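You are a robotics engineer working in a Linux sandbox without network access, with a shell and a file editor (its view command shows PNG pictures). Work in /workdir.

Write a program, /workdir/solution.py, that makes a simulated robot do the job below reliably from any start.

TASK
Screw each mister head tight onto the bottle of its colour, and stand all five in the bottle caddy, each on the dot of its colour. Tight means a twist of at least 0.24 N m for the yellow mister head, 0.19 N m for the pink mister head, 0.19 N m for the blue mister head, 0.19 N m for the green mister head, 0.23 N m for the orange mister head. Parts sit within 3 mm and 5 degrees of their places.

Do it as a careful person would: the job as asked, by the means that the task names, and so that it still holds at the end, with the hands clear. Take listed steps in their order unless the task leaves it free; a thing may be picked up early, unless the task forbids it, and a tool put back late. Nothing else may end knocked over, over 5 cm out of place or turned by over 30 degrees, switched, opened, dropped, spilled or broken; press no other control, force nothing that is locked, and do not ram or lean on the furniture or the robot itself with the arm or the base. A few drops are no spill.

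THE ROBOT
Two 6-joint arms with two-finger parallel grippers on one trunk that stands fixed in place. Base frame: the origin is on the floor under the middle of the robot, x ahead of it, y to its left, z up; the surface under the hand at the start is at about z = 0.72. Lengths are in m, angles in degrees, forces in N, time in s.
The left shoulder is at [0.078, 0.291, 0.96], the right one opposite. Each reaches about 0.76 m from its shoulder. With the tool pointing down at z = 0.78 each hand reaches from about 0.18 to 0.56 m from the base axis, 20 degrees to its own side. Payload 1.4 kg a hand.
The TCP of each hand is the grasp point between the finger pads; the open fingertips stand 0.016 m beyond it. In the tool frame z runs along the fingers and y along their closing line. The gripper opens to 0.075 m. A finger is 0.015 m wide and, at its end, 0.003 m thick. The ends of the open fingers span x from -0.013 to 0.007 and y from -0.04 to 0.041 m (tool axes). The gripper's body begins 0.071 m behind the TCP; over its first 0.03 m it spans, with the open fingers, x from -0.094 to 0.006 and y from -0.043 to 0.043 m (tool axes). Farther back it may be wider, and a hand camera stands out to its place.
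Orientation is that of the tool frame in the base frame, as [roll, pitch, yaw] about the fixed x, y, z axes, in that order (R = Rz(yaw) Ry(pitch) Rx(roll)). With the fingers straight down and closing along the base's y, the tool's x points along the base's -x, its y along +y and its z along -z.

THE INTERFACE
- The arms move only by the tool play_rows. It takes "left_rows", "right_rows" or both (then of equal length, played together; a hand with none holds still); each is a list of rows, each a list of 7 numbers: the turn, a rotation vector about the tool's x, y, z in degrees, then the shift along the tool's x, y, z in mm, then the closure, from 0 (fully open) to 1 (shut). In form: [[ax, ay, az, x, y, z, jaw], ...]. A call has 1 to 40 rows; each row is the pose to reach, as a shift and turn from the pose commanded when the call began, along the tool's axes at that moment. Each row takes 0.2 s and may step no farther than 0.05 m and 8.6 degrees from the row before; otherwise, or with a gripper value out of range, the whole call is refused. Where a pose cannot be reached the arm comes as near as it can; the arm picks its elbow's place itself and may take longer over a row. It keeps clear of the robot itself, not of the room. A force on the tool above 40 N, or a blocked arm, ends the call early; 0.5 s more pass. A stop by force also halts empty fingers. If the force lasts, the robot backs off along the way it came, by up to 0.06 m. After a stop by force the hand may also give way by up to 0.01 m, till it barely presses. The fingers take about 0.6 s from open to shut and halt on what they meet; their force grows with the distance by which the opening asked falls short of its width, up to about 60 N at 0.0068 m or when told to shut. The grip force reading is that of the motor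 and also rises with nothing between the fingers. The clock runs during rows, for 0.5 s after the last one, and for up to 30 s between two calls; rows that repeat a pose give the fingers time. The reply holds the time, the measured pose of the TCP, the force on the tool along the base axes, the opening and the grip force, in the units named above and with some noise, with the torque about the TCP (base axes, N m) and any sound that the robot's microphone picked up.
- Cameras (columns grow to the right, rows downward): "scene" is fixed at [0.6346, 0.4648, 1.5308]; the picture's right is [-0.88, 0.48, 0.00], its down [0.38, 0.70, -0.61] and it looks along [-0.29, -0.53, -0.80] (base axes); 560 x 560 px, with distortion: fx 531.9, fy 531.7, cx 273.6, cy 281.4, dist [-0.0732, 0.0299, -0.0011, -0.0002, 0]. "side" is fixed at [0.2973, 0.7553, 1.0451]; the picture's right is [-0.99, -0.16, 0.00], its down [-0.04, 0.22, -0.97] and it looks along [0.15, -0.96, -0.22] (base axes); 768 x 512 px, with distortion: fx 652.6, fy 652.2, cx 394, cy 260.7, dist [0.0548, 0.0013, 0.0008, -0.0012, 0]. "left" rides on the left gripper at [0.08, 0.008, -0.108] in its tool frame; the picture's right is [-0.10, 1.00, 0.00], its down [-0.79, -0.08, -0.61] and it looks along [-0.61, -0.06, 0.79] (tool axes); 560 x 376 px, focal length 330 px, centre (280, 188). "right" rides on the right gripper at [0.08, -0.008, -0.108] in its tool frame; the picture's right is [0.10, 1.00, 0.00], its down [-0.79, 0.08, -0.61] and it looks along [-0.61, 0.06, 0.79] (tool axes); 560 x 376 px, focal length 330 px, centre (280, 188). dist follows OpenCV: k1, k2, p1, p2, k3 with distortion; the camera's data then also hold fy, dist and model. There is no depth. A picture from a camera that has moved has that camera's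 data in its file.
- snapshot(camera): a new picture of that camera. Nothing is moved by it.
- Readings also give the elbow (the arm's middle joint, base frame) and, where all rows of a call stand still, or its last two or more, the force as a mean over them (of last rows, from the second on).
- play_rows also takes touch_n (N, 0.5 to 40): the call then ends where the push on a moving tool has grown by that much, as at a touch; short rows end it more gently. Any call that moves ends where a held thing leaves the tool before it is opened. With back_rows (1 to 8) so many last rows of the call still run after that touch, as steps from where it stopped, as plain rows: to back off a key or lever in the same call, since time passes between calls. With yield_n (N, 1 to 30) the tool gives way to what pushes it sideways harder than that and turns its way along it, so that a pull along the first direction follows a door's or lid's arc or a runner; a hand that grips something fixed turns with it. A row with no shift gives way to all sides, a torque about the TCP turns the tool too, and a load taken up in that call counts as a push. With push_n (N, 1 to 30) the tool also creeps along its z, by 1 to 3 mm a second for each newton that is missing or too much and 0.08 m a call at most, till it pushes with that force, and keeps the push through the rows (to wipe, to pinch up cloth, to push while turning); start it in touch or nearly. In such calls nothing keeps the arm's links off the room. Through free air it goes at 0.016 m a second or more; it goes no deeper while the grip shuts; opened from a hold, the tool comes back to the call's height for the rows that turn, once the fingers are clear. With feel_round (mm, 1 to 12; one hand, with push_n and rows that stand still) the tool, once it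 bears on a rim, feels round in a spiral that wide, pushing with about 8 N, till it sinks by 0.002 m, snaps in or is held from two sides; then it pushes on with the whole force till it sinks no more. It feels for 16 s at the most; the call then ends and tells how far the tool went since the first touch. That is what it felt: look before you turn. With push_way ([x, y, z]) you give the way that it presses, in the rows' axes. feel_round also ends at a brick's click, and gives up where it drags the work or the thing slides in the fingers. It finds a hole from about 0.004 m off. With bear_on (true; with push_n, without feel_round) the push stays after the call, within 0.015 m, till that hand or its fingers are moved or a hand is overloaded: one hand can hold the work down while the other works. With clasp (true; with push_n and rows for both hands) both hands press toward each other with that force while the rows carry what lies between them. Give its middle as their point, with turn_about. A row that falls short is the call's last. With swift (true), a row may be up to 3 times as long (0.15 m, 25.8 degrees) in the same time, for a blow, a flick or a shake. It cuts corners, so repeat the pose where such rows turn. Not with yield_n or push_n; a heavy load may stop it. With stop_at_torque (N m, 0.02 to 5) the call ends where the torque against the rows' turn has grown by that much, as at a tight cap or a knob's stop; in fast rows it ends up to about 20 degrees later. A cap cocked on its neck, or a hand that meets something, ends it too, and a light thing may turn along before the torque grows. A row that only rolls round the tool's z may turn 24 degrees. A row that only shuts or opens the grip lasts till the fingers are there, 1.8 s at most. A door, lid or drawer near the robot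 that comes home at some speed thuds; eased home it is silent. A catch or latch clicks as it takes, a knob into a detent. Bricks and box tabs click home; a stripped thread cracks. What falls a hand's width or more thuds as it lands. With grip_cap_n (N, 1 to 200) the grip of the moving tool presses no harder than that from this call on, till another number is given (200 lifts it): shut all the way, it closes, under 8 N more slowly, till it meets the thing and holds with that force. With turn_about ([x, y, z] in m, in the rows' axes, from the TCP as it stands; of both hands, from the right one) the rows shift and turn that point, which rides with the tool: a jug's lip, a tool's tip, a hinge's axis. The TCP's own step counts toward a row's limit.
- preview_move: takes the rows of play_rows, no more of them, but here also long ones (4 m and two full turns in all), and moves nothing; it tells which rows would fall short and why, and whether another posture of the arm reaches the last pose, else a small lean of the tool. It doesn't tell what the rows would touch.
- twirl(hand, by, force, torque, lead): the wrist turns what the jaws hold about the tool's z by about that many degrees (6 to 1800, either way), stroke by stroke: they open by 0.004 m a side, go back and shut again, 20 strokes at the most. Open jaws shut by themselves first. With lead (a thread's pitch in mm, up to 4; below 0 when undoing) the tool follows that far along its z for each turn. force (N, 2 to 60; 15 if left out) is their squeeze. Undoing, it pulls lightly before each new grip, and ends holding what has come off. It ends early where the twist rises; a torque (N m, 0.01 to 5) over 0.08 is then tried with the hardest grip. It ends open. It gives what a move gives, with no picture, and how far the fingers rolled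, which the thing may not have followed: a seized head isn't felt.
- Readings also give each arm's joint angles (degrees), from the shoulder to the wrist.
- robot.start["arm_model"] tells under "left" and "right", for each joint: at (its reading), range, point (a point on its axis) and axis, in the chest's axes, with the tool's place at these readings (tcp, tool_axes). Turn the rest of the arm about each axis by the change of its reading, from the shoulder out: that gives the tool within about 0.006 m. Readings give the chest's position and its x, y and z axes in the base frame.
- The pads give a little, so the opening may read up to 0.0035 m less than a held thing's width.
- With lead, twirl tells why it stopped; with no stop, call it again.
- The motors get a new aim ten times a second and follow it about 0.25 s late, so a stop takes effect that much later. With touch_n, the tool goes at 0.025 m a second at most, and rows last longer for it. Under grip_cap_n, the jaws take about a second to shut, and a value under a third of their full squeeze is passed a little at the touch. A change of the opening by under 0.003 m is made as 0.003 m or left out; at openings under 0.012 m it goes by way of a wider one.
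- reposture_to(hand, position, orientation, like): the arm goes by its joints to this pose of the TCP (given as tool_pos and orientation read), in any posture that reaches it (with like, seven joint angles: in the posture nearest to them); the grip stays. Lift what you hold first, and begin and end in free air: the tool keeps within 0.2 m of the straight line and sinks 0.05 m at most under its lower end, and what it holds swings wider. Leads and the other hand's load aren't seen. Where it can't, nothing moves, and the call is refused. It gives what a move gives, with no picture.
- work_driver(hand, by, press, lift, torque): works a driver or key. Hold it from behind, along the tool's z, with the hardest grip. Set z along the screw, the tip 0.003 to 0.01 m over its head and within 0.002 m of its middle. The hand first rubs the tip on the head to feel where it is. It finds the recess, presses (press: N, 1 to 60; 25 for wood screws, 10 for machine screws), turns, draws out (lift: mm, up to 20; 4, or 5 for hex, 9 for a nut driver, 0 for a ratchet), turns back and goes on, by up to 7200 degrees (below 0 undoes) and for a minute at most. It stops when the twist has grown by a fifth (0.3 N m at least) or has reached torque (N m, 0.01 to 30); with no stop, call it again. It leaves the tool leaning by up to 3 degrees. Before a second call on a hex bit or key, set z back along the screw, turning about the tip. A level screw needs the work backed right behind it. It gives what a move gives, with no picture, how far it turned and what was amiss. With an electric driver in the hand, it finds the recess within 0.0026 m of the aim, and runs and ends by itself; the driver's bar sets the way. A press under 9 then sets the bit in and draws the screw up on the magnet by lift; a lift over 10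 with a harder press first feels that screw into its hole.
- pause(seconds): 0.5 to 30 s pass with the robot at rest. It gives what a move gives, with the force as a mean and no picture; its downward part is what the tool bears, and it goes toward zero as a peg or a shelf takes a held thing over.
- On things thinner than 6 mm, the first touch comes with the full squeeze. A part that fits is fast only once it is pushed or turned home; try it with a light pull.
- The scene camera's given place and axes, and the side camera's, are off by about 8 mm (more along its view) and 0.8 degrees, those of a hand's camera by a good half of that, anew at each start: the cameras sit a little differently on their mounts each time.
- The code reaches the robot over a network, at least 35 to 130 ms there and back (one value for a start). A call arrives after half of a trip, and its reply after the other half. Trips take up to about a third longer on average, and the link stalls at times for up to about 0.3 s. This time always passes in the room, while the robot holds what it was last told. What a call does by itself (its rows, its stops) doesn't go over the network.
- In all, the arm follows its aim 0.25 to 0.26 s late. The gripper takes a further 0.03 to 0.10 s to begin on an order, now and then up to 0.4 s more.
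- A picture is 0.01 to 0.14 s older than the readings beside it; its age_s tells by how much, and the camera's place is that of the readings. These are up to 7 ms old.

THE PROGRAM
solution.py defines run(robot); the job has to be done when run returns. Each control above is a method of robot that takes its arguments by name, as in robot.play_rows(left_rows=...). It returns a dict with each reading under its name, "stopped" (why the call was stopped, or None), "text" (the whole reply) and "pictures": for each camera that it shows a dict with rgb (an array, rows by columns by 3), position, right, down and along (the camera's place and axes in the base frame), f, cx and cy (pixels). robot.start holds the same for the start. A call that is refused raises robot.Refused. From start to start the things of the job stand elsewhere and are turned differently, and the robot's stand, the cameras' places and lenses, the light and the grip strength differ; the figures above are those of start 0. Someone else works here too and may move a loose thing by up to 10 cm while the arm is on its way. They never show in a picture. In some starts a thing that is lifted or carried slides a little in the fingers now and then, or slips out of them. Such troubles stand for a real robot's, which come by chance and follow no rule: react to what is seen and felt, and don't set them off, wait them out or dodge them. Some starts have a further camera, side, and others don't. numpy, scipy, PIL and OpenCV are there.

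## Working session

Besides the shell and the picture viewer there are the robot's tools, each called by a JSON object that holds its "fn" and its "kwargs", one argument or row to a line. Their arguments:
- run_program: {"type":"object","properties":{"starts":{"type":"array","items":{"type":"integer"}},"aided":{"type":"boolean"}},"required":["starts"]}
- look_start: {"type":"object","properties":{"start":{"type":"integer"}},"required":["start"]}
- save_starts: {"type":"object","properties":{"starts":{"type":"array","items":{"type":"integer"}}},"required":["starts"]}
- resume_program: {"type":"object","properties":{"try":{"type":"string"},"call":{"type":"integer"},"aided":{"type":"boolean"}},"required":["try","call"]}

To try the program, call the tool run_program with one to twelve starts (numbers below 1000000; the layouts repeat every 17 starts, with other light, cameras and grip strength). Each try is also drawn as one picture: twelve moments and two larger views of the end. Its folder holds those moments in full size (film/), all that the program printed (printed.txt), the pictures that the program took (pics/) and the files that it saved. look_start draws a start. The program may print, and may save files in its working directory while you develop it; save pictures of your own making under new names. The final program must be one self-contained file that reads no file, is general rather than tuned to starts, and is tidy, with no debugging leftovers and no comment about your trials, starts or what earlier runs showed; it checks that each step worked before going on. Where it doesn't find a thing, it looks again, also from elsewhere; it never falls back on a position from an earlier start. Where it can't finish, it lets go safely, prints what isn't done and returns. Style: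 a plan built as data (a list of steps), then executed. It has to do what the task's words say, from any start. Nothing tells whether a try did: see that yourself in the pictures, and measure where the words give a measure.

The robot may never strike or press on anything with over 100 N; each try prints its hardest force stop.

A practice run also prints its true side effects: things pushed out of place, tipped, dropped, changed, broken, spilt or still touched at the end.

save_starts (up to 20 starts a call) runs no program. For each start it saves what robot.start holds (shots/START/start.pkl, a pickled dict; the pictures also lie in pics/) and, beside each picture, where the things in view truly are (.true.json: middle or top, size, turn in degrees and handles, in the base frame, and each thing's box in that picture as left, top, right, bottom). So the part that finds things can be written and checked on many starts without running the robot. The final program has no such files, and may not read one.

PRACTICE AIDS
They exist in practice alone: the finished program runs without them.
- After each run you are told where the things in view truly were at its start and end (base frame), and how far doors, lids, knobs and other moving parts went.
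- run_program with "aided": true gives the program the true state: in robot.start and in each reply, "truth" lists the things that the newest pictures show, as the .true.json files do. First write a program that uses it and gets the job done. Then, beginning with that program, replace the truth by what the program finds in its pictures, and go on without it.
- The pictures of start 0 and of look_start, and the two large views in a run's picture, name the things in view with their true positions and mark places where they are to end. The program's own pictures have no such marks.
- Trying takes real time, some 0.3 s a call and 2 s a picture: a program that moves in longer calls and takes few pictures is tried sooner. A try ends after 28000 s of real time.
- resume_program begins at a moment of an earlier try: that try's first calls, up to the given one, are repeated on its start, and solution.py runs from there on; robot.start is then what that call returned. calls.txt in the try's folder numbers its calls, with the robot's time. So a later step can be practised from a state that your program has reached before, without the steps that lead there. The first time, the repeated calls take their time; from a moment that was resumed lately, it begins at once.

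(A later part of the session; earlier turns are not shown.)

```bash
cd /workdir; cat tools/calls.py; sed -n '/^184 /,/^260 /p' runs/020_start401/out.txt | cut -c1-170; sed -n '/^9[0-9] /,/^102 /p' runs/020_start404/out.txt | cut -c1-150 | head -5; sed -n '/^1[23][0-9] /,/^150 /p' runs/020_start408/out.txt | cut -c1-220 | head -30
```

```text
exec(open('/workdir/tools/dev.py').read())
st,R=records(sys.argv[1]);off=int(sys.argv[4]) if sys.argv[4:] else 0
for i in range(int(sys.argv[2]),min(len(R)+off,int(sys.argv[3]))+1):
    n,k,r=R[i-1-off]
    if n=='snapshot': print(i,'snap',k['camera'],[(t['name'].replace('mister ',''),t['centre'],t['yaw'],t['tilt']) for t in r.get('truth') or [] if sys.argv[5:] and sys.argv[5] in t['name']]);continue
    h='left' if 'left_rows' in k else 'right';rows=k.get(h+'_rows',[[0]*7])
    print(i,h[0],len(rows),np.round(rows[-1],1),{a:b for a,b in k.items() if 'rows' not in a} or '','->',(np.array(r[h+'_tool_pos'])*1000).round(1),r[h+'_orientation'],'F',r[h+'_contact_force'],'M',r[h+'_moment'],'w',r[h+'_gripper_width'],(r['stopped'] or '')[:60])
184    recognise the pink bottle 0.8639 [0.591 0.118 0.746] 86.1107
188 ## 8 bring_bottle pink t 338.1
188    grasp l pi-b d[-0.3 2.6 -0.3] tilt 86.2 e[0.5 4. -0.3] T87
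192    carry left  h 0.040 pitch 37 twist 0 cost 0.42 w 0.055 goal [0.591 0.118] heading -88
193    stopped: stopped in row 5 (left hand): the held thing left the tool; the commanded pose is now the measured one
193 bring bottle: the pink bottle slipped out of the left hand
229 ## 7 find_parts pink t 377.9
229    watch left 1.54 15 20 -50 0.25
231    watch left 1.86 -75 44 0 0.25
235    watch right 2.22 105 44 -50 0.3
237    watch right 2.72 30 56 50 0.3
238    recognise the pink bottle 0.8726 [0.609 0.144 0.747] 86.3299
242 ## 8 bring_bottle pink t 457.4
242    grasp l pi-b d[0.7 0.6 -0.1] tilt 86.3 e[1.7 1.8 0.4] T87
246    carry left  h 0.040 pitch 36 twist 0 cost 0.43 w 0.0554 goal [0.609 0.144] heading -78
249    set_down l pi-b* UNSEEN
254    set_down l pi-b d[5.2 0.2 0.3] tilt 86.5 e[-1.2 -0.7 1.2] T87
259    grasp r pi-b d[0.1 1.1 -0.2] tilt 88.0 e[-1.3 0.4 -0.1] T87
262    carry right  h 0.080 pitch 50 twist 0 cost 0.28 w 0.0289 goal [ 0.262 -0.   ] heading 105
264    set_down r pi-b* d[-0.7 0.2 -0.8] tilt 1.9 e[1.1 -0.4 -0.4] T0
269    set_down r pi-b d[0.7 -0.2 -0. ] tilt 0.0 e[0.3 -0.8 -0.2] T0
272 ## 9 seat_head pink t 537.6
272    grasp r pi-h d[1.5 -1.1 0.4] tilt 0.9 e[1.9 -1. 0.6] T0
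277    carry right  h 0.041 pitch 10 twist 0 cost 0.10 w 0.0179 goal [0.262 0.002] heading 125
279    watch left 1.37 -60 68 -50 0.36
282    line_up rl pi-h* d[0.8 1.7 -0.2] tilt 0.4 e[0.4 0.3 -0.1] T0 | pi-b d[-0.5 -0.4 0. ] tilt 0.0 e[-0.2 -1.2 -0.2] T0
285    line_up rl pi-h* d[-0.2 -0.1 0.1] tilt 0.4 e[0.4 -0.1 0.1] T1 | pi-b d[-0.1 -0. 0. ] tilt 0.0 e[-0.2 -1.3 -0.2] T0
291    line_up rl pi-h* d[1.1 -0.7 -0.1] tilt 0.6 e[0.1 0.5 -0.2] T0 | pi-b d[0.1 0.6 0. ] tilt 0.0 e[-0.2 -0.7 -0.2] T0
296    seat_head rl pi-h* d[0.3 0.5 0.5] tilt 0.2 e[0.2 0.5 -0.4] T1 | pi-b d[-1.5 0.6 0. ] tilt 0.0 e[0.3 -0. -0.2] T1
301 ## 10 start_thread pink t 569.0
301    grasp r pi-h d[-1.4 0.9 0.2] tilt 0.4 e[-0.1 0.3 -0. ] T0
309    watch left 1.35 -90 68 -50 0.3
310    lift check 0.5689 0.0005
310 ## 11 tighten pink t 593.4
310    carry right held h 0.118 pitch 1 twist 0 cost 0.02 w 0.0179 goal [0.259 0.005] heading -51
316    tighten lr pi-m* d[-2.3 2.3 -0.8] tilt 45.9 e[1. 0.7 -0.1] e[1.1 0.9 -0.4] T46
322    stroke 183.1806 0.2276
329    tighten lr pi-m* d[-1. -0.8 1.4] tilt 46.7 e[2.4 0.6 -0.8] e[0.1 -0.2 0.8] T47
334    stopped: stopped in row 3 (right hand): the torque grew by the amount asked; the commanded pose is now the measured one
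334    stroke 7.4166 -0.2043
335    proof 0.2181 -0.2229
336    proof 0.2368 -0.1925
337    proof 0.5619 -0.5111
340 ## 12 stand_in_caddy pink t 648.4
340    carry right held h 0.118 pitch 2 twist 0 cost 0.52 w 0.0179 goal [0.427 0.047] heading 149
342    watch left 1.58 -30 56 -50 0.36
349    line_up rl -c d[-1.7 -1.4 -0. ] e[-0.7 -0.3 -0. ] | pi-m* d[0.5 -0.5 -2.6] tilt 0.6 e[-0.5 -0.2 -0.1] e[-1.3 -0. -0.8] T0
352    line_up rl -c d[0.1 0.1 -0. ] e[-0.6 -0.2 -0. ] | pi-m* d[-0.7 0.4 -0.9] tilt 0.5 e[-0.3 0.7 0.1] e[-0.8 0.9 -0.7] T0
356    line_up rl -c d[0.3 -0.1 -0. ] e[-0.3 -0.3 -0. ] | pi-m* d[0.6 -0.4 0.7] tilt 0.4 e[0.2 -0.2 -0.5] e[-0.5 -0.1 -0.2] T0
360    stand_in_caddy rl -c d[-0.2 0.2 -0. ] e[-0.5 -0.1 -0. ] | pi-m d[-0.5 0.2 0. ] tilt 0.0 e[-0.1 0.1 -0.2] e[-0.6 0.2 -1. ] T0
360    vec 1.0 -0.12 0.62 -0.49
360    off dot 0.001
365 ## 14 bring_bottle blue t 669.0
365    grasp l bl-b d[0.2 0.2 0. ] tilt 0.0 e[-0.1 0.1 -0.2] T0
369    carry left  h 0.080 pitch 0 twist 0 cost 0.00 w 0.03 goal [ 0.262 -0.   ] heading 30
371    set_down l bl-b* d[-0.4 -1.5 0.3] tilt 0.8 e[-0.5 -1.5 0. ] T0
378    set_down l bl-b d[-1. 0.1 0. ] tilt 0.0 e[-0.2 -0.6 -0.2] T0
381 ## 15 seat_head blue t 700.6
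381    grasp r bl-h d[0.5 -1.3 0.8] tilt 0.3 e[0. -1. 0.6] T0
385    carry right  h 0.041 pitch 50 twist -25 cost 0.32 w 0.0179 goal [ 0.262 -0.001] heading 125
385    INJECT drop of the blue head row 0
387 seat head: the blue head slipped out of the right hand
424 ## 13 find_parts blue t 720.7
424    watch right 1.6 -30 20 50 0.25
427    watch right 1.86 90 44 -25 0.25
431    watch left 2.3 -90 44 50 0.3
434    watch left 2.65 0 56 -50 0.3
435    recognise the blue head 0.8515 [ 0.58  -0.141  0.804] 3.9408
440 ## 15 seat_head blue t 803.8
440    grasp r bl-h d[-0.4 -3.1 0.1] tilt 3.3 e[1.9 -2.6 1.6] T4
444    carry right  h 0.041 pitch 30 twist 0 cost 0.17 w 0.0179 goal [ 0.262 -0.001] heading 125
446    watch left 1.3 -75 68 -50 0.3
450    line_up rl bl-b d[-0.1 -0.8 0. ] tilt 0.0 e[-0.3 -1.4 -0.2] T0 | bl-h* d[-2.1 2. -0.3] tilt 0.2 e[0.4 -0.7 0.3] T0
454    line_up rl bl-b d[0. -0.2 0. ] tilt 0.0 e[-0.3 -1.7 -0.2] T0 | bl-h* d[-0.2 -0.1 -0.1] tilt 0.2 e[0.2 -0.4 -0.3] T1
458    line_up rl bl-b d[0.2 1. 0. ] tilt 0.0 e[-0.1 -0.7 -0.2] T0 | bl-h* d[0.2 0.8 0.3] tilt 0.1 e[-0. 0.3 -0.6] T1
462    seat_head rl bl-b d[-0.4 0.8 0. ] tilt 0.0 e[-0.5 1. -0.2] T1 | bl-h* d[0.2 0.3 -0.1] tilt 0.1 e[-0.3 0.7 -0.5] T1
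467 ## 16 start_thread blue t 850.8
467    grasp r bl-h d[0.7 -0.5 0.3] tilt 0.4 e[0.4 -0.9 -0.1] T0
475    watch left 1.36 -105 68 25 0.3
476    lift check 0.6041 0.0
476 ## 17 tighten blue t 878.3
476    carry right held h 0.118 pitch 1 twist 0 cost 0.02 w 0.0179 goal [ 0.262 -0.001] heading -50
482    tighten lr bl-m* d[-1.4 1.8 -0.2] tilt 46.0 e[1.8 0.6 -0.7] e[1. 0.7 -0. ] T46
488    stroke 183.1112 0.2973
495    tighten lr bl-m* d[-0.8 -2. 1.7] tilt 46.5 e[1. 0.6 -0.3] e[-0.1 -0.3 1.3] T47
499    stopped: stopped in row 3 (right hand): the torque grew by the amount asked; the commanded pose is now the measured one
499    stroke 7.4047 -0.1866
500    proof 0.2517 -0.2267
501    proof 0.3419 -0.2645
502    proof 0.6099 -0.5213
505 ## 18 stand_in_caddy blue t 933.9
505    carry right held h 0.118 pitch 1 twist 0 cost 0.32 w 0.0179 goal [ 0.438 -0.021] heading 150
507    watch left 1.64 -30 56 -50 0.36
511    line_up rl -c d[0.1 0.3 -0. ] e[-0.3 0.2 -0. ] | bl-m* d[-0.4 0.6 -3.1] tilt 0.1 e[-0.3 0.5 -0.5] e[-0.9 0.5 -0.3] T0
514    line_up rl -c d[0.2 -0.2 -0. ] e[-0.2 -0. -0. ] | bl-m* d[-0.6 0.4 -0.1] tilt 0.2 e[-0.3 -0.1 -0.4] e[-1. 1. -0.2] T0
518    line_up rl -c d[0.1 -0.1 -0. ] e[-0.1 -0.2 -0. ] | bl-m* d[-0.4 0.3 0.4] tilt 0.4 e[-0.2 0.1 0.1] e[-0.6 0.3 -0.8] T0
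522    stand_in_caddy rl -c d[-0.2 0.4 -0. ] e[-0.3 0.2 -0. ] | bl-m d[0.6 0.8 0. ] tilt 0.0 e[0.1 0.7 -0.2] e[-0.4 0.8 -1. ] T0
522    vec 0.12 -0.24 -0.35 -0.74
522    off dot 0.0003
526 ## 20 bring_bottle green t 952.4
526    grasp l gr-b d[0.8 1.8 0. ] tilt 0.0 e[1. 2.2 -0.2] T0
530    carry left  h 0.080 pitch 0 twist 0 cost 0.02 w 0.0304 goal [ 0.262 -0.   ] heading 25
533    set_down l gr-b* d[2. -1.5 1.2] tilt 1.1 e[-0.2 -0.8 0.8] T1
539    set_down l gr-b d[0. 1. 0.] tilt 0.0 e[0.7 0.2 -0.2] T0
542 ## 21 seat_head green t 984.9
542    grasp r gr-h d[2.2 -0.9 0.1] tilt 0.4 e[2.4 -1.3 0.3] T0
545    carry right  h 0.041 pitch 0 twist 0 cost 0.11 w 0.0179 goal [0.261 0.001] heading 140
548    watch left 1.38 -60 68 -50 0.36
552    line_up rl gr-b d[0.3 -0.2 0. ] tilt 0.0 e[1. -0.1 -0.2] T0 | gr-h* d[-0. 2.3 -1.8] tilt 4.1 e[1. -0.5 0. ] T5
556    line_up rl gr-b d[-0.7 -0.2 0. ] tilt 0.0 e[0.3 -0.2 -0.2] T0 | gr-h* d[0.2 0. 0. ] tilt 0.4 e[0.4 0.7 0.5] T1
560    line_up rl gr-b d[-0.2 0.6 0. ] tilt 0.0 e[0.2 0.4 -0.2] T0 | gr-h* d[0. -0.2 0.1] tilt 0.3 e[-0.5 0.4 0.5] T0
564    seat_head rl gr-b d[-0. -0.8 0. ] tilt 0.0 e[0.1 0.6 -0.2] T0 | gr-h* d[-0. 0.2 -0.1] tilt 0.5 e[-0.1 0.4 -0.4] T0
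570 ## 22 start_thread green t 1022.2
570    watch left 1.32 -90 68 -50 0.3
571    lift check 0.6053 0.0
571 ## 23 tighten green t 1037.5
571    carry right held h 0.118 pitch 5 twist 0 cost 0.01 w 0.0179 goal [0.26  0.003] heading -50
578    tighten lr gr-m* d[-2.4 0.5 -1.2] tilt 46.1 e[1.7 0.5 -0. ] e[0.8 0.5 -0.4] T46
584    stopped: stopped in row 12 (right hand): the torque grew by the amount asked; the commanded pose is now the measured on
584    stroke 178.9158 -0.0441
585    proof 0.4006 -0.3533
586    proof 0.7493 -0.7363
589 ## 24 stand_in_caddy green t 1075.6
589    carry right held h 0.118 pitch 5 twist 0 cost 0.36 w 0.0179 goal [0.347 0.101] heading -60
591    watch left 1.57 -75 68 -50 0.3
595    line_up rl -c d[-0.7 0.1 -0. ] e[-1. 0.3 -0. ] | gr-m* d[-0.1 -1.1 -1.8] tilt 0.5 e[-1.2 0.2 0.6] e[-0.3 -0.2 -0.3] T1
598    line_up rl -c d[-0. 0.2 -0. ] e[-1.1 0.5 -0. ] | gr-m* d[0.2 -0.3 -0.3] tilt 0.4 e[-1. 0.8 0.6] e[-1.3 0.2 -0.2] T0
600    line_up rl -c d[-0.1 -0. -0. ] e[-1.1 0.4 -0. ] | gr-m* d[-0.1 -0. 0.1] tilt 0.4 e[-1.1 0.8 -0.3] e[-0.4 0.2 -0.2] T0
604    line_up rl -c d[0.1 0. -0. ] e[-1. 0.4 -0. ] | gr-m* d[-0.6 0.7 0.8] tilt 0.1 e[-0.9 0.8 0.5] e[-1. 0.1 -0.3] T0
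608    stand_in_caddy rl -c d[0.6 -0.4 -0. ] e[-0.5 0.1 -0. ] | gr-m d[0.5 -0.4 0. ] tilt 0.0 e[-0.4 0.5 -0.2] e[-0.5 -0.2 -1. ] T0
608    vec -0.74 0.04 -0.65 -0.26
608    off dot 0.0007
612 ## 26 bring_bottle orange t 1094.3
612    grasp l or-b d[-1.7 3.4 -0. ] tilt 0.0 e[0. -1.7 -0.2] T0
617    carry left  h 0.080 pitch 0 twist 0 cost 0.00 w 0.0308 goal [ 0.262 -0.   ] heading -10
619    set_down l or-b* d[3.5 -0.7 0.4] tilt 0.4 e[0.7 -0.1 -0.4] T0
626    set_down l or-b d[0.6 1. 0. ] tilt 0.0 e[-0.3 0.2 -0.2] T0
629 ## 27 seat_head orange t 1129.0
629    grasp r or-h d[0.9 -0.5 0.6] tilt 0.6 e[1. 0.2 0.7] T0
632    carry right  h 0.041 pitch 20 twist 0 cost 0.16 w 0.0179 goal [0.262 0.001] heading 125
634    watch left 1.34 -60 56 -50 0.36
638    line_up rl or-b d[-1.1 -0.4 0. ] tilt 0.0 e[-1.3 -0.2 -0.2] T0 | or-h* d[-0.7 0.6 -0.5] tilt 0.2 e[-0.4 -0.1 -0.8] T1
644    line_up rl or-b d[0.2 0.7 -0. ] tilt 0.0 e[-1.1 0.5 -0.2] T0 | or-h* d[0.5 -0.2 0.5] tilt 0.2 e[-0.9 1. 0.1] T1
649    seat_head rl or-b d[-0.4 0.2 0. ] tilt 0.0 e[-0.6 -0.3 -0.2] T1 | or-h* d[-0.2 0.3 0.1] tilt 0.1 e[0.1 0.4 -0.5] T1
654 ## 28 start_thread orange t 1162.7
654    grasp r or-h d[-1.3 0.8 0.1] tilt 0.3 e[-1.3 0.1 -0.4] T0
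663    watch left 1.37 -90 56 -50 0.36
664    lift check 0.4534 0.0169
664 ## 29 tighten orange t 1188.6
664    carry right held h 0.118 pitch 1 twist 0 cost 0.02 w 0.0179 goal [0.259 0.003] heading -50
671    tighten lr or-m* d[-1.4 0. 0. ] tilt 46.1 e[1.1 0.2 -0.6] e[0.9 0.4 0.1] T46
678    stopped: stopped in row 12 (right hand): the torque grew by the amount asked; the commanded pose is now the measured on
678    stroke 181.9852 -0.0818
679    proof 0.3202 -0.3079
680    proof 0.4523 -0.3283
681    proof 0.3612 -0.3789
682    proof 0.6352 -0.5702
685 ## 30 stand_in_caddy orange t 1229.5
685    carry right held h 0.118 pitch 1 twist 0 cost 0.03 w 0.0179 goal [ 0.371 -0.033] heading 135
688    watch left 1.69 -45 56 -50 0.36
690    line_up rl -c d[0.3 0.3 -0. ] e[-0.2 0.4 -0. ] | or-m* d[0.6 0.6 -0.6] tilt 0.1 e[0. 0.3 -0.2] e[-0.4 0.9 -1. ] T0
694    line_up rl -c d[0.2 0.1 -0. ] e[0.1 0.5 -0. ] | or-m* d[-0.4 -0. 0.2] tilt 0.2 e[-0.4 1. -0.3] e[-0.7 0.7 -1.1] T0
698    stand_in_caddy rl -c d[0.1 0. -0. ] e[0.1 0.5 -0. ] | or-m d[0.8 -0.3 0. ] tilt 0.0 e[0.3 0.6 -0.2] e[-0.1 1.2 -1. ] T0
698    vec 0.56 -0.66 0.4 -0.76
698    off dot 0.0009
700 ## 31 inspect None t 1247.2
700    watch left 1.17 -60 44 -50 0.3
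701    inspect l -c d[0.4 1.6 0. ] e[0.6 2.1 -0. ] | ye-m UNSEEN | pi-m d[0.4 1.6 0. ] tilt 0.0 e[0.9 2.4 -0.2] e[0.4 2.6 -1. ] T0 | bl-m d[0.7 1.8 -0. ] tilt 0.0 e[1. 2.
702    watch left 1.41 15 56 -50 0.25
703    inspect l -c d[0.4 -1.7 -0. ] e[1. 0.3 -0. ] | ye-m d[0. -1.6 0. ] tilt 0.0 e[0.8 0.4 -0.2] e[-0.3 -0.2 -1. ] T0
704 ## 32 clear_hands None t 1259.0
704 calls 704 real 1042 cpu 106
93 ## 0 survey None t 0.0
93 survey err [0.5 0.2 1.3 0.3 0.4 0.7 0.9 1.2 0.4 0.9]
93 survey 11 [-2.3  0.4 -1.7  2.4 -3.2 -3.3 -7.1] [-0.  -2.1  2.8 -2.1 -1.2  1.7  6.8]
97 ## 2 bring_bottle yellow t 170.4
97    grasp l ye-b d[-0.6 0.8 -0. ] tilt 0.0 e[-0.7 1. -0.2] T0
122    set_down r ye-m d[0.7 -1.4 0. ] tilt 0.0 e[0.2 -1. -0.2] e[0.8 -1. -1. ] T0
126    grasp l ye-m d[-0.2 1.6 0. ] tilt 0.0 e[0. 0.6 -0.2] e[0.6 0.6 -1. ] T0
130    carry left  h 0.118 pitch 0 twist 0 cost 0.01 w 0.0182 goal [0.439 0.111] heading -120
132    watch right 1.65 75 56 -50 0.36
135    line_up lr -c d[0.4 0.8 -0. ] e[0.5 1. -0. ] | ye-m* d[-0.2 2.7 0.9] tilt 1.0 e[0. 0.8 0.2] e[0.3 -0.1 -0.6] T1
137    line_up lr -c d[-0.2 0.2 -0. ] e[0.3 1.2 -0. ] | ye-m* d[-0.3 0.2 -0. ] tilt 1.0 e[-0.2 1. 0.1] e[0. 0.1 0.4] T1
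139    line_up lr -c d[0.1 0. -0. ] e[0.4 1.2 -0. ] | ye-m* d[0.1 0. -0. ] tilt 1.0 e[-0.2 1. 0.1] e[0.1 0.1 0.3] T1
141    line_up lr -c d[-0.1 0. -0. ] e[0.3 1.3 -0. ] | ye-m* d[-0.1 0. -0. ] tilt 1.0 e[-0.3 1. 0. ] e[-0. 0.1 0.3] T1
143    line_up lr -c d[0.1 -0.1 -0. ] e[0.4 1.1 -0. ] | ye-m* d[0. -0.2 -0.1] tilt 1.0 e[-0.3 0.9 1. ] e[-0. -0. 0.2] T1
145    line_up lr -c d[0. 0. -0.] e[0.4 1.1 -0. ] | ye-m* d[-0. -0. -0.] tilt 1.0 e[-0.3 0.9 0.9] e[-0. -0. 0.2] T1
145 stand in caddy: the yellow mister could not be lined up with the caddy
145 ## 6 stand_in_caddy yellow t 246.8
145    carry left held h 0.118 pitch 1 twist 0 cost 0.00 w 0.0182 goal [0.44  0.112] heading -120
148    watch right 1.68 60 68 0 0.36
151    line_up lr -c d[-0.4 0.2 -0. ] e[-0. 1.3 -0. ] | ye-m* d[-0.2 0.4 -0.4] tilt 0.1 e[-0.3 0.5 0.4] e[-0.2 -0.1 -0.4] T0
155    line_up lr -c d[0.6 0.6 -0. ] e[0.6 1.9 -0. ] | ye-m* d[0.1 -0.4 0.7] tilt 0.3 e[0.7 1.1 0.6] e[-0.4 0.6 -0.2] T0
159    line_up lr -c d[0.7 0.7 -0. ] e[1.3 2.6 -0. ] | ye-m* d[-0.2 -0.7 -0.2] tilt 0.2 e[0.6 2.3 0.3] e[0.7 1.7 -0.6] T0
164    line_up lr -c d[-0.3 -0.8 -0. ] e[1. 1.8 -0. ] | ye-m* d[0.5 0.4 0.1] tilt 0.3 e[0.2 1. 0.5] e[0.3 1.2 -0.2] T0
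168    line_up lr -c d[-0.2 -0.4 -0. ] e[0.8 1.4 -0. ] | ye-m* d[0.2 0.4 0.1] tilt 0.3 e[0.9 0.7 0.1] e[-0. -0.1 -0.6] T0
171    line_up lr -c d[-0.2 -0.1 -0. ] e[0.6 1.3 -0. ] | ye-m* d[-0. 0.1 0.1] tilt 0.4 e[-0.2 0.7 0.4] e[-0.1 -0.1 -0.4] T0
175    stand_in_caddy lr -c d[-0. 0.4 -0. ] e[0.6 1.7 -0. ] | ye-m d[0.3 0.6 0. ] tilt 0.0 e[0.1 1.6 -0.2] e[0.1 0.9 -1. ] T0
175    vec 0.44 0.93 0.78 1.16
175    off dot 0.001
179 ## 8 bring_bottle pink t 280.8
179    grasp l pi-b d[-0. 1.5 -0. ] tilt 0.0 e[0.4 1.3 -0.2] T0
184    carry left  h 0.080 pitch 20 twist 0 cost 0.10 w 0.0314 goal [ 0.251 -0.   ] heading -90
186    set_down l pi-b* d[2.1 -5.5 0.5] tilt 1.6 e[1. -1.5 -0.9] T1
193    set_down l pi-b d[0.8 0.4 -0. ] tilt 0.0 e[0.9 -0.9 -0.2] T0
196 ## 9 seat_head pink t 310.9
196    grasp r pi-h d[0.5 -0.1 0.2] tilt 0.9 e[0.3 0.1 0.7] T0
```

```bash
cd /workdir && ls && wc -l src/* && cat tools/build.py && cat tools/wrap.py
```

```text
e1.py
e10.py
e2.py
e3.py
e4.py
e5.py
e6.py
e7.py
e8.py
e9.py
out
pics
runs
shots
solution.py
src
src_v18
start0
tools
  124 src/a_geometry.py
  194 src/b_shapes.py
  447 src/c_vision.py
  240 src/d_arm.py
  229 src/e_world.py
  216 src/f_carry.py
  320 src/g_job.py
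 1770 total
import sys,glob,base64,os
s=''.join(open(f).read() for f in sorted(glob.glob('/workdir/src/[a-z]_*.py')))
if sys.argv[1:]!=['final']:
    w=open('/workdir/tools/wrap.py').read()
    if sys.argv[1:]:
        f=glob.glob(f'/workdir/runs/{sys.argv[1]}*/state_*_{sys.argv[2]}.pkl');f=sorted(f,key=lambda x:int(x.split('_')[-2]))[int(sys.argv[3]) if sys.argv[3:] else 0];n=int(f.split('_')[-2])
        w=w.replace('_STATE=None',f'_STATE=({sys.argv[2]},{base64.b64encode(open(f,"rb").read())!r},{n})');print('resume',f.split('/')[-2],'call',n)
    if os.environ.get('DROPS'): w=w.replace('_DROPS=None','_DROPS='+repr(os.environ['DROPS'].split(',')))
    s+=w
compile(s,'solution','exec');open('/workdir/solution.py','w').write(s)


import pickle as _pk, builtins as _bi, threading as _th, os as _os, traceback as _tb, time as _tm, sys as _sy, io as _io, base64 as _b64
np.set_printoptions(precision=3,suppress=True,linewidth=200,legacy='1.25')
_STATE=None
def print(*a):
    h,REC.head=REC.head,None
    if h: print(*h)
    with open('out.txt','a') as f: _bi.print(REC.n,*[round(x,4) if isinstance(x,float) else x for x in a],file=f)
class _Rec:
    def __init__(s,robot): s.robot=robot;s.start=robot.start;s.Refused=robot.Refused;s.n=0;s.f=open('rec.pkl','wb');_pk.dump(robot.start,s.f);s.truth={t['name']:t for t in robot.start.get('truth') or []};s.gauge=np.eye(4);s.live=0;s.drop=None;s.head=None;s.odn=0
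    def __getattr__(s,name):
        def f(**k):
            d=s.drop
            if d and name=='play_rows' and d[0].load and d[0].name+'_rows' in k and 'push_n' not in k:
                key=d[0].name+'_rows';rows=[list(x) for x in k[key]];i=max(0,int(d[1]/.2));d[1]-=.2*len(rows)+.5
                if i<len(rows):
                    s.drop=None;rows=rows[:i+3]
                    for x in rows[i:]: x[6]=max(0,1-(d[0].opening+.02)/OPEN)
                    print('   INJECT drop of',d[0].load,'row',i);f(**{**k,key:rows})
                    return dict(f(**{key:[[0]*6+[1.]]*2}),stopped='the held thing left the tool')
            r=getattr(s.robot,name)(**k);s.n+=1;_pk.dump((name,k,r),s.f);s.f.flush()
            if name=='snapshot': s.truth.update({t['name']:t for t in r.get('truth') or []})
            if r.get('stopped'): print('   stopped:',r['stopped'][:110])
            for l in r.get('text','').split('\n'):
                if 'sound' in l or 'heard' in l: print('   ',l[:120])
            return r
        return f
def _err(th):
    """believed minus true centre (mm), with the true tilt"""
    out=[]
    if th.kind=='stand': return None
    for kind in {'mister':('bottle','head')}.get(th.kind,(th.kind,)):
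        t=REC.truth.get('bottle caddy' if kind=='caddy' else f'{th.colour} mister {kind}')
        if not t: return None
        c={'caddy':[0,0,.02],'bottle':[0,0,.0458],'head':[.012,0,-.0077+(th.kind=='mister')*(COLLAR_TIGHT if th.tight else .081)]}[kind]
        out.append((apply(th.pose,np.array([c]))[0],np.array(t['centre']),t))
    return out
_survey=World.survey
def _sv(w):
    _survey(w)
    P=[e[0] for e in map(_err,w.things.values()) if e]
    if len(P)>3:
        A,B=np.array([p[0][:2] for p in P]),np.array([p[1][:2] for p in P]);a,b=A-A.mean(0),B-B.mean(0)
        R=turn(Z,np.degrees(np.arctan2((a[:,0]*b[:,1]-a[:,1]*b[:,0]).sum(),(a*b).sum())));REC.gauge=shift(*B.mean(0))@R@shift(*-A.mean(0))
        print('survey err',(norm(apply(REC.gauge,np.array([p[0] for p in P]))[:,:2]-B,axis=1)*1000).round(1))
    print('survey',len(w.things),*[(a.calibration*([1]*6+([1000]*3+[1]*3)*2)).round(1)[[3,4,5,6,7,8,12]] for a in w.arms])
World.survey=_sv
_look=World.look
def _lk(w,*arms,wanted=()):
    before={t:t.pose for t in w.things.values()}
    seen=_look(w,*arms,wanted=wanted);o=[]
    for t in w.things.values():
        d=step_between(before[t],t.pose)
        if t.kind!='stand' and (t.holder or t in wanted or norm(d[:3])>.004):
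            s=f"{(t.colour or '')[:2]}-{t.kind[0]}{'*' if t.holder else ''}"
            if t not in seen: o.append(s+' UNSEEN');continue
            s+=f" d{(d[:3]*1000).round(1)}"+(f" tilt {tilt_of(t.pose):.1f}" if t.kind!='caddy' else '')
            for b,c,tt in _err(t) or []: s+=f" e{((apply(REC.gauge,b[None])[0]-c)*1000).round(1)}"
            if _err(t) and t.kind!='caddy': s+=f" T{tt['tilt']}"
            o.append(s.replace('[ ','[').replace('  ',' ').replace('  ',' '))
    print('  ',_sy._getframe(1).f_code.co_name,''.join(a.name[0] for a in arms),' | '.join(o))
    return seen
World.look=_lk
_sic=stand_in_caddy
def _od(w,m):
    t,c=REC.truth.get(f'{m.colour} mister bottle'),REC.truth.get('bottle caddy')
    if t and c and _sy._getframe(1).f_code.co_name=='stand_in_caddy' and getattr(REC,'odn')!=REC.n:
        REC.odn=REC.n;yaw=c['yaw']+180*(abs(wrap(c['yaw']-yaw_of(w.the('caddy').pose)))>90)
        print('   vec',*((m.xy-dot(w,m.colour)[:2,3])*1000).round(2),*((np.array(t['centre'][:2])-apply(standing(c['centre'],yaw),np.array([[*w.cells[m.colour],0]]))[0,:2])*1000).round(2))
    return _od0(w,m)
_od0,off_dot=off_dot,_od
_pu=pick_up
def pick_up(w,th,plan):
    held=th.holder;c=_pu(w,th,plan);T=c.goal@c.grip@DOWN
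    print('   carry',c.arm.name,'held' if held else '',f'h {c.how.height:.3f} pitch {tilt_of(T):.0f} twist {c.twist} cost {c.cost:.2f} w {c.arm.opening} goal',c.goal[:2,3],f'heading {yaw_of(T):.0f}');return c
class _P(_pk.Pickler):
    def persistent_id(s,o):
        if o is REC: return 'REC'
        if isinstance(o,type) and o.__name__ in('World','Arm','Thing','Part','Shape','View','Grasp'): return o.__name__
class _U(_pk.Unpickler):
    def persistent_load(s,p): return globals()[p]
if _STATE:
    def _init(w,robot):
        w0,REC.gauge,REC.truth=_U(_io.BytesIO(_b64.b64decode(_STATE[1]))).load();w.__dict__.update(w0.__dict__);REC.n=_STATE[2]
        for a in w.arms: a.world=w
    World.__init__=_init
def _wrap(i,step):
    def action(w,c):
        if _STATE and i<_STATE[0] and not REC.live: return
        REC.live=1
        if i:
            with open(f'state_{REC.n}_{i}.pkl','wb') as f: _P(f).dump((w,REC.gauge,REC.truth))
        REC.head=('##',i,step.action.__name__,c,'t',w.reply['t']);n=REC.n
        step.action(w,c)
        if REC.n==n and i: _os.remove(f'state_{n}_{i}.pkl')
    action.__name__=step.action.__name__
    return step._replace(action=action)
_DROPS=None
PLAN=[_wrap(i,s) for i,s in enumerate(PLAN)];survey=PLAN[0].action
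_run=run
def run(robot):
    global REC
    t=_th.Timer(3300,lambda:_os._exit(3));t.daemon=True;t.start()
    REC=_Rec(robot);t0=_tm.time()
    if _DROPS:
        g=np.random.default_rng(int(abs(robot.start['left_tool_pos'][0])*1e6)+int(abs(robot.start['right_tool_pos'][1])*1e5))
        want={(k,c) for k,c in zip(_DROPS,g.permutation(list(TIGHT)))};pu=pick_up
        def _arm(a,t,how,hold=Arm.hold):
            hold(a,t,how)
            if t.key in want and (_sy._getframe(2).f_code.co_name=='pick_up' or t.kind=='mister'):
                want.remove(t.key);REC.drop=[a,{'bottle':g.uniform(1.2,3.5),'head':g.uniform(1.6,4.5),'mister':g.uniform(.6,1.4)}[t.kind]]
        Arm.hold=_arm
    try: _run(REC)
    except Exception: print(_tb.format_exc()[-900:])
    finally: print('calls',REC.n,'real',round(_tm.time()-t0),'cpu',round(_tm.process_time()));t.cancel()
```

```bash
cd /workdir && cat src/a_*.py src/b_*.py
```

```text
"""Screws five mister heads onto their bottles and stands them on their dots in the caddy.

The hand cameras find everything by fitting small 3-D models to their pictures; the first pictures also
calibrate the arms. Each bottle is brought to a free spot that both arms reach and gets its head there.
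One hand then holds it while the other turns the head tight, and it is set on its dot by sight.
Lengths are in m (shapes in mm), angles in degrees; a pose is a 4 x 4 matrix in the base frame.
"""
import contextlib
import functools
import itertools
import math
from collections import Counter, namedtuple

import cv2
import numpy as np
from numpy.linalg import inv, norm
from scipy.spatial import ConvexHull
from scipy.spatial.transform import Rotation

TABLE = 0.72
TIGHT = {"yellow": 0.24, "pink": 0.19, "blue": 0.19, "green": 0.19, "orange": 0.23}


class Trouble(Exception):
    """A step did not work out."""


# ---------------------------------------------------------------- poses and kinematics

X, Y, Z = range(3)
DOWN = np.diag([-1.0, 1, -1, 1])
JOINT_MIN = np.array([-148, -88, 24, -88, 2, -118.0])
JOINT_MAX = np.array([173, 118, 175, 88, 178, 118.0])


def turn(axis, degrees):
    angle, i, j = np.radians(degrees), (axis + 1) % 3, (axis + 2) % 3
    pose = np.zeros(np.shape(angle) + (4, 4)) + np.eye(4)
    pose[..., i, i] = pose[..., j, j] = np.cos(angle)
    pose[..., j, i], pose[..., i, j] = np.sin(angle), -np.sin(angle)
    return pose


def shift(x=0.0, y=0.0, z=0.0):
    offset = np.stack(np.broadcast_arrays(x, y, z), -1)
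    pose = np.zeros(offset.shape[:-1] + (4, 4)) + np.eye(4)
    pose[..., :3, 3] = offset
    return pose


def make_pose(position, rotation):
    pose = shift(*position)
    pose[:3, :3] = rotation.as_matrix()
    return pose


def moved(pose, step):
    """The pose after a step: a shift and a rotation vector about its own origin, both in outer axes."""
    rotation = Rotation.from_rotvec(step[3:], degrees=True) * Rotation.from_matrix(pose[:3, :3])
    return make_pose(pose[:3, 3] + step[:3], rotation)


def step_between(a, b):
    """The step that `moved` needs to take pose a to pose b."""
    rotation = Rotation.from_matrix(b[..., :3, :3] @ np.swapaxes(a[..., :3, :3], -1, -2))
    return np.concatenate([b[..., :3, 3] - a[..., :3, 3], rotation.as_rotvec(degrees=True)], -1)


def apply(pose, points):
    return points @ np.swapaxes(pose[..., :3, :3], -1, -2) + pose[..., None, :3, 3]


def yaw_of(pose):
    return np.degrees(np.arctan2(pose[..., 1, 0], pose[..., 0, 0]))


def tilt_of(pose):
    return math.degrees(math.acos(np.clip(pose[2, 2], -1, 1)))


def wrap(degrees):
    return (degrees + 180) % 360 - 180


def standing(xy, yaw=0.0, z=TABLE):
    return shift(xy[0], xy[1], z) @ turn(Z, yaw)


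def pointing(heading, pitch=0.0):
    """Tool orientation: fingers down, then pitched forward toward the heading."""
    return turn(Z, heading) @ turn(Y, -np.asarray(pitch, float)) @ DOWN


def link_poses(side, joints):
    """Upper arm, forearm, wrist and tool for joint angles of shape (..., 6); side is 1 on the left."""
    q = np.moveaxis(joints, -1, 0)
    upper = shift(0.06, 0.3 * side, 0.96) @ turn(Z, -side * q[0]) @ shift(x=0.02) @ turn(Y, q[1])
    fore = upper @ shift(z=0.264) @ turn(Y, q[2] - 90)
    wrist = fore @ shift(0.245, 0, 0.06) @ turn(Y, q[3] - 90)
    hand = wrist @ shift(z=-0.074) @ turn(X, side * (q[4] - 90)) @ turn(Z, side * q[5])
    return upper, fore, wrist, hand @ DOWN @ shift(0.044, 0, 0.1663)


def solve_joints(side, tool):
    """Joint angles for tool poses; beyond its reach the arm comes out straight, which is out of range."""
    hand = tool @ shift(-0.044, 0, -0.1663) @ DOWN
    x, y, z = np.moveaxis(hand[..., :3, 3] - [0.06, 0.3 * side, 0.96], -1, 0)
    swing = np.arctan2(y, x)
    m = turn(Z, -np.degrees(swing)) @ hand
    pitch = np.arctan2(m[..., 0, 2], m[..., 2, 2])
    out, up = np.hypot(x, y) - 0.02 + 0.074 * np.sin(pitch), z + 0.074 * np.cos(pitch)
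    span, upper, fore = np.hypot(out, up), 0.264, math.hypot(0.245, 0.06)
    lift = np.arccos(np.clip((span**2 + upper**2 - fore**2) / (2 * upper * span), -1, 1))
    bend = np.arccos(np.clip((span**2 - upper**2 - fore**2) / (2 * upper * fore), -1, 1))
    shoulder, elbow = np.arctan2(out, up) - lift, bend + math.atan2(0.06, 0.245)
    lean, roll = np.arcsin(np.clip(m[..., 1, 2], -1, 1)), np.arctan2(m[..., 1, 0], m[..., 1, 1])
    return np.degrees(np.stack([-side * swing, shoulder, elbow, pitch - shoulder - elbow + np.pi,
                                np.pi / 2 - side * lean, side * roll], -1))


def joint_margin(joints):
    return np.minimum(joints - JOINT_MIN, JOINT_MAX - joints).min(-1)


# ---------------------------------------------------------------- shapes

CELL_PITCH = 0.068
CELLS = [(i * CELL_PITCH, j * CELL_PITCH / 2) for j in (1, -1) for i in (-1, 0, 1)]
CADDY_FLOOR = 0.004
COLLAR_IN_STAND = 0.0815    # height of a head's collar over the table while it waits in its stand
COLLAR_RESTING = 0.0825     # and over the bottle's foot, as it is screwed down
COLLAR_STARTED = 0.081
COLLAR_TIGHT = 0.0777


class Part:
    """A convex piece of a thing. Without a colour it only hides; of a hollow one only the rim is seen."""

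    def __init__(self, points_mm, colour=None, hollow=False):
        self.points, self.colour, self.hollow = np.array(points_mm, float) / 1000, colour, hollow
        self.planes = np.unique(ConvexHull(self.points).equations.round(6), axis=0)
        self.centre = self.points.mean(0)
        self.radius = norm(self.points - self.centre, axis=1).max()

    def depth(self, eye, rays):
        """How far along each unit ray from the eye the part begins."""
        depth = np.full(len(rays), np.inf)
        to_centre = self.centre - eye
        near = np.nonzero(to_centre @ to_centre - np.maximum(rays @ to_centre, 0) ** 2 < self.radius**2)[0]
        if len(near) and not self.hollow:
            slope = rays[near] @ self.planes[:, :3].T + 1e-12
            reach = -(self.planes[:, :3] @ eye + self.planes[:, 3]) / slope
            enter = np.where(slope < 0, reach, -np.inf).max(1)
            leave = np.where(slope > 0, reach, np.inf).min(1)
            depth[near] = np.where((enter < leave) & (leave > 0), enter, np.inf)
        return depth


# parts are what the cameras see; blocks (middle, half sizes, corner radius) and balls are for keeping clear.
Shape = namedtuple("Shape", "parts blocks balls")


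def lathe(profile, sides=32):
    angle = np.arange(sides) * 2 * np.pi / sides
    return np.vstack([np.c_[r * np.cos(angle), r * np.sin(angle), np.full(sides, z)] for r, z in profile])


def box(xs, ys, zs):
    return np.array(list(itertools.product(xs, ys, zs)), float)


def chain(a, b, radius, count):
    return [[*point, radius] for point in np.linspace(a, b, count)]


def make_shape(parts, blocks_mm, balls_mm):
    return Shape(parts, np.reshape(blocks_mm, (-1, 7)) / 1000, np.reshape(balls_mm, (-1, 4)) / 1000)


def bottle_shape(colour):
    """Origin in the middle of the foot."""
    parts = [Part(lathe([(25.5, 0), (26.5, 2), (26.7, 6), (28.5, 20), (29, 34.7)]), "white"),
             Part(lathe([(29, 34.7), (29, 45.7)]), colour),
             Part(lathe([(29, 45.7), (29, 48.4), (28.4, 50.3), (22, 57), (16.5, 63.6)]), "white"),
             Part(lathe([(16.6, 63.6), (14.5, 77.4)]), "white"),
             Part(lathe([(11.8, 77.4), (11.8, 91.6)]), "white")]
    balls = [[0, 0, 30, 29], [0, 0, 66, 17], [0, 0, 82, 13]]
    balls += [[*point, 8] for point in lathe([(20, 8), (21, 48)], 8)]
    return make_shape(parts, [[0, 0, 28, 29, 29, 28, 29], [0, 0, 74, 16, 16, 18, 16]], balls)


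def head_shape(colour, lift=0.0):
    """Origin on the axis, `lift` below the collar; the nozzle points along x."""
    x, z = np.array([(-20.9, 33.3), (-17.3, 45.2), (-14.7, 47.2), (0.1, 49.3), (12.8, 50.7), (34.6, 48.6),
                     (35, 35.7), (-10.4, 25.6)]).T
    shroud = [np.c_[x - bevel * np.sign(x - 5), np.full(8, y), z - bevel * np.sign(z - 40)]
              for y, bevel in ((-9.5, 0.8), (9.5, 0.8), (-8, 0), (8, 0))]
    trigger = [box(xs, (-4.8, 4.8), (z,)) for xs, z in (((15.7, 27.2), 32), ((32,), 15), ((33.4, 37.9), -1.9))]
    pieces = [(lathe([(15, 0), (15.3, 2), (15.3, 13.5), (13.7, 16.9)]), colour),
              (lathe([(10, 16.9), (10, 32)], 16), "white"),
              (np.vstack(shroud), "white"),
              (lathe([(6.1, 34.8), (6.1, 43.7), (4.6, 45.2)], 16)[:, ::-1] + [0, 0, 42.1], colour),
              (np.vstack(trigger), colour)]
    up = np.array([0, 0, 1000 * lift])
    blocks = np.array([[0, 0, 16, 15.5, 15.5, 16, 15.5], [12, 0, 40, 33.5, 9.5, 11.5, 4], [27, 0, 15, 11, 5, 17, 2]])
    balls = np.array(chain([-12, 0, 41], [38, 0, 41], 11, 6) + chain([24, 0, 26], [35, 0, 2], 6, 4)
                     + chain([0, 0, -63], [0, 0, -10], 3, 6) + [[0, 0, 10, 17]])
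    blocks[:, :3] += up
    balls[:, :3] += up
    return make_shape([Part(points + up, hue) for points, hue in pieces], blocks, balls)


def mister_shape(colour, collar):
    """A bottle with its head on."""
    bottle, head = bottle_shape(colour), head_shape(colour, collar)
    return Shape(bottle.parts[:-1] + head.parts, np.vstack([bottle.blocks, head.blocks]),
                 np.vstack([bottle.balls, head.balls]))


def caddy_shape(cells):
    """Origin under the middle, x along the long side; cells gives each colour's place."""
    arc = np.radians(np.arange(0, 91, 15))
    corner = np.c_[90.3 + 14 * np.cos(arc), 56.2 + 14 * np.sin(arc), np.ones(len(arc))]
    shell = [corner * [i, j, z] for i in (1, -1) for j in (1, -1) for z in (1, 39.3)]
    parts = [Part(lathe([(22.2, 3.8), (22.2, 3.9)]) + [1000 * x, 1000 * y, 0], colour)
             for colour, (x, y) in cells.items()]
    parts += [Part(box((x - 1.2, x + 1.2), (-67, 67), (0, 38))) for x in (-101, -34, 34, 101)]
    parts += [Part(box((-101, 101), (y - 1.2, y + 1.2), (0, 38))) for y in (-67, 0, 67)]
    parts.append(Part(np.vstack(shell), "grey", hollow=True))
    return make_shape(parts, [0, 0, 20, 104, 70, 20, 14], [])


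def stand_shape(posts):
    """The drip stand, from the places of its posts (in m)."""
    places = 1000 * np.c_[posts, np.zeros((len(posts), 5))]
    blocks = places[:, None] + [[0, 0, 48, 10, 10, 48, 10], [0, 0, 5, 44, 44, 5, 44]]
    return make_shape([Part(lathe([(8.5, 8), (8.5, 94)], 12) + place[:3]) for place in places], blocks, [])


def finger_part():
    """The finger on the tool's +y side, with its pad at y = 0."""
    return Part(np.vstack([box((-14, 8), (-1, 4), (17,)), box((-94, 12), (-1, 26), (-62,))]))


def hand_balls(opening):
    """Balls round the hand, in the tool frame; those of the finger ends come first."""
    tips, rest = [], chain([-44, 0, -166], [-44, 0, -110], 33, 3) + chain([-10, 0, -128], [75, 0, -128], 9, 5)
    rest.append([95, 0, -128, 21])
    for x in (-78, -44, -10):
        rest += chain([x, -32, -82], [x, 32, -82], 21, 3)
    for side in (-1, 1):
        y = side * 500 * opening
        tips += [[-3, y + side * 2, 7, 10], [-6, y + side * 3, -8, 12]]
        for out, back, z, radius, count in ((6, -24, -26, 13, 2), (10, -44, -45, 14, 3), (11, -84, -61, 14, 5)):
            rest += chain([-4, y + side * out, z], [back, y + side * out, z], radius, count)
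    return np.array(tips + rest) / 1000


FINGER = finger_part()
LINK_BALLS = [np.array(balls) / 1000 for balls in (chain([0, 0, 130], [0, 0, 264], 40, 3),
                                                  chain([0, 0, 50], [245, 0, 60], 42, 6),
                                                  [[45, 0, -25, 40], [60, 0, -74, 42]])]
TRUNK = np.array([[-90, 0, 430, 250, 440, 430, 10], [0, 0, 1200, 50, 50, 400, 20]]) / 1000


def block_distance(blocks, points):
    """Distance from points (..., 3) to the nearest of some upright blocks with rounded corners."""
    over = abs(points[..., None, :] - blocks[:, :3]) - blocks[:, 3:6]
    x, y = over[..., 0] + blocks[:, 6], over[..., 1] + blocks[:, 6]
    side = np.hypot(np.maximum(x, 0), np.maximum(y, 0)) + np.minimum(np.maximum(x, y), 0) - blocks[:, 6]
    outside = np.hypot(np.maximum(side, 0), np.maximum(over[..., 2], 0))
    return (outside + np.minimum(np.maximum(side, over[..., 2]), 0)).min(-1)


def placed_balls(pose, balls):
    centres = apply(pose, balls[:, :3])
    return np.concatenate([centres, np.broadcast_to(balls[:, 3:], centres.shape[:-1] + (1,))], -1)


def ball_distance(balls, others):
    """The least gap between sets of balls (..., n, 4) and one other set (m, 4)."""
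    a, b = balls[..., :3], others[:, :3]
    squares = (a**2).sum(-1)[..., None] + (b**2).sum(-1) - 2 * a @ b.T
    return (np.sqrt(np.maximum(squares, 0)) - balls[..., 3:] - others[:, 3]).min((-1, -2))


# How far a thing may be from where it is believed to be, as a step (shift and rotation vector).
ON_TABLE = np.array([0.04, 0.04, 1e-5, 0.01, 0.01, 10])
PERCHED = np.array([0.04, 0.04, 0.001, 1.5, 1.5, 10])
FALLEN = np.array([0.02, 0.02, 0.02, 20, 20, 20])
IN_HAND = np.array([0.003, 0.003, 0.003, 2.5, 2.5, 2.5])


class Thing:
    """A bottle, head, mister (the two joined), the drip stand or the caddy."""

    def __init__(self, kind, colour, shape, pose, slack=ON_TABLE):
        self.kind, self.colour, self.shape, self.pose, self.slack = kind, colour, shape, pose, slack
        self.holder = self.taken_from = None    # the arm that holds it, and where that found it
        self.support = self.berth = None        # the caddy once it stands on its dot, and its pose in that
        self.tight = self.fallen = False

    def __str__(self):
        return f"the {self.colour} {self.kind}" if self.colour else f"the {self.kind}"

    @property
    def key(self):
        return self.kind, self.colour

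    @property
    def xy(self):
        return self.pose[:2, 3]

    @property
    def hues(self):
        return sorted({part.colour for part in self.shape.parts} & set(TIGHT))
```

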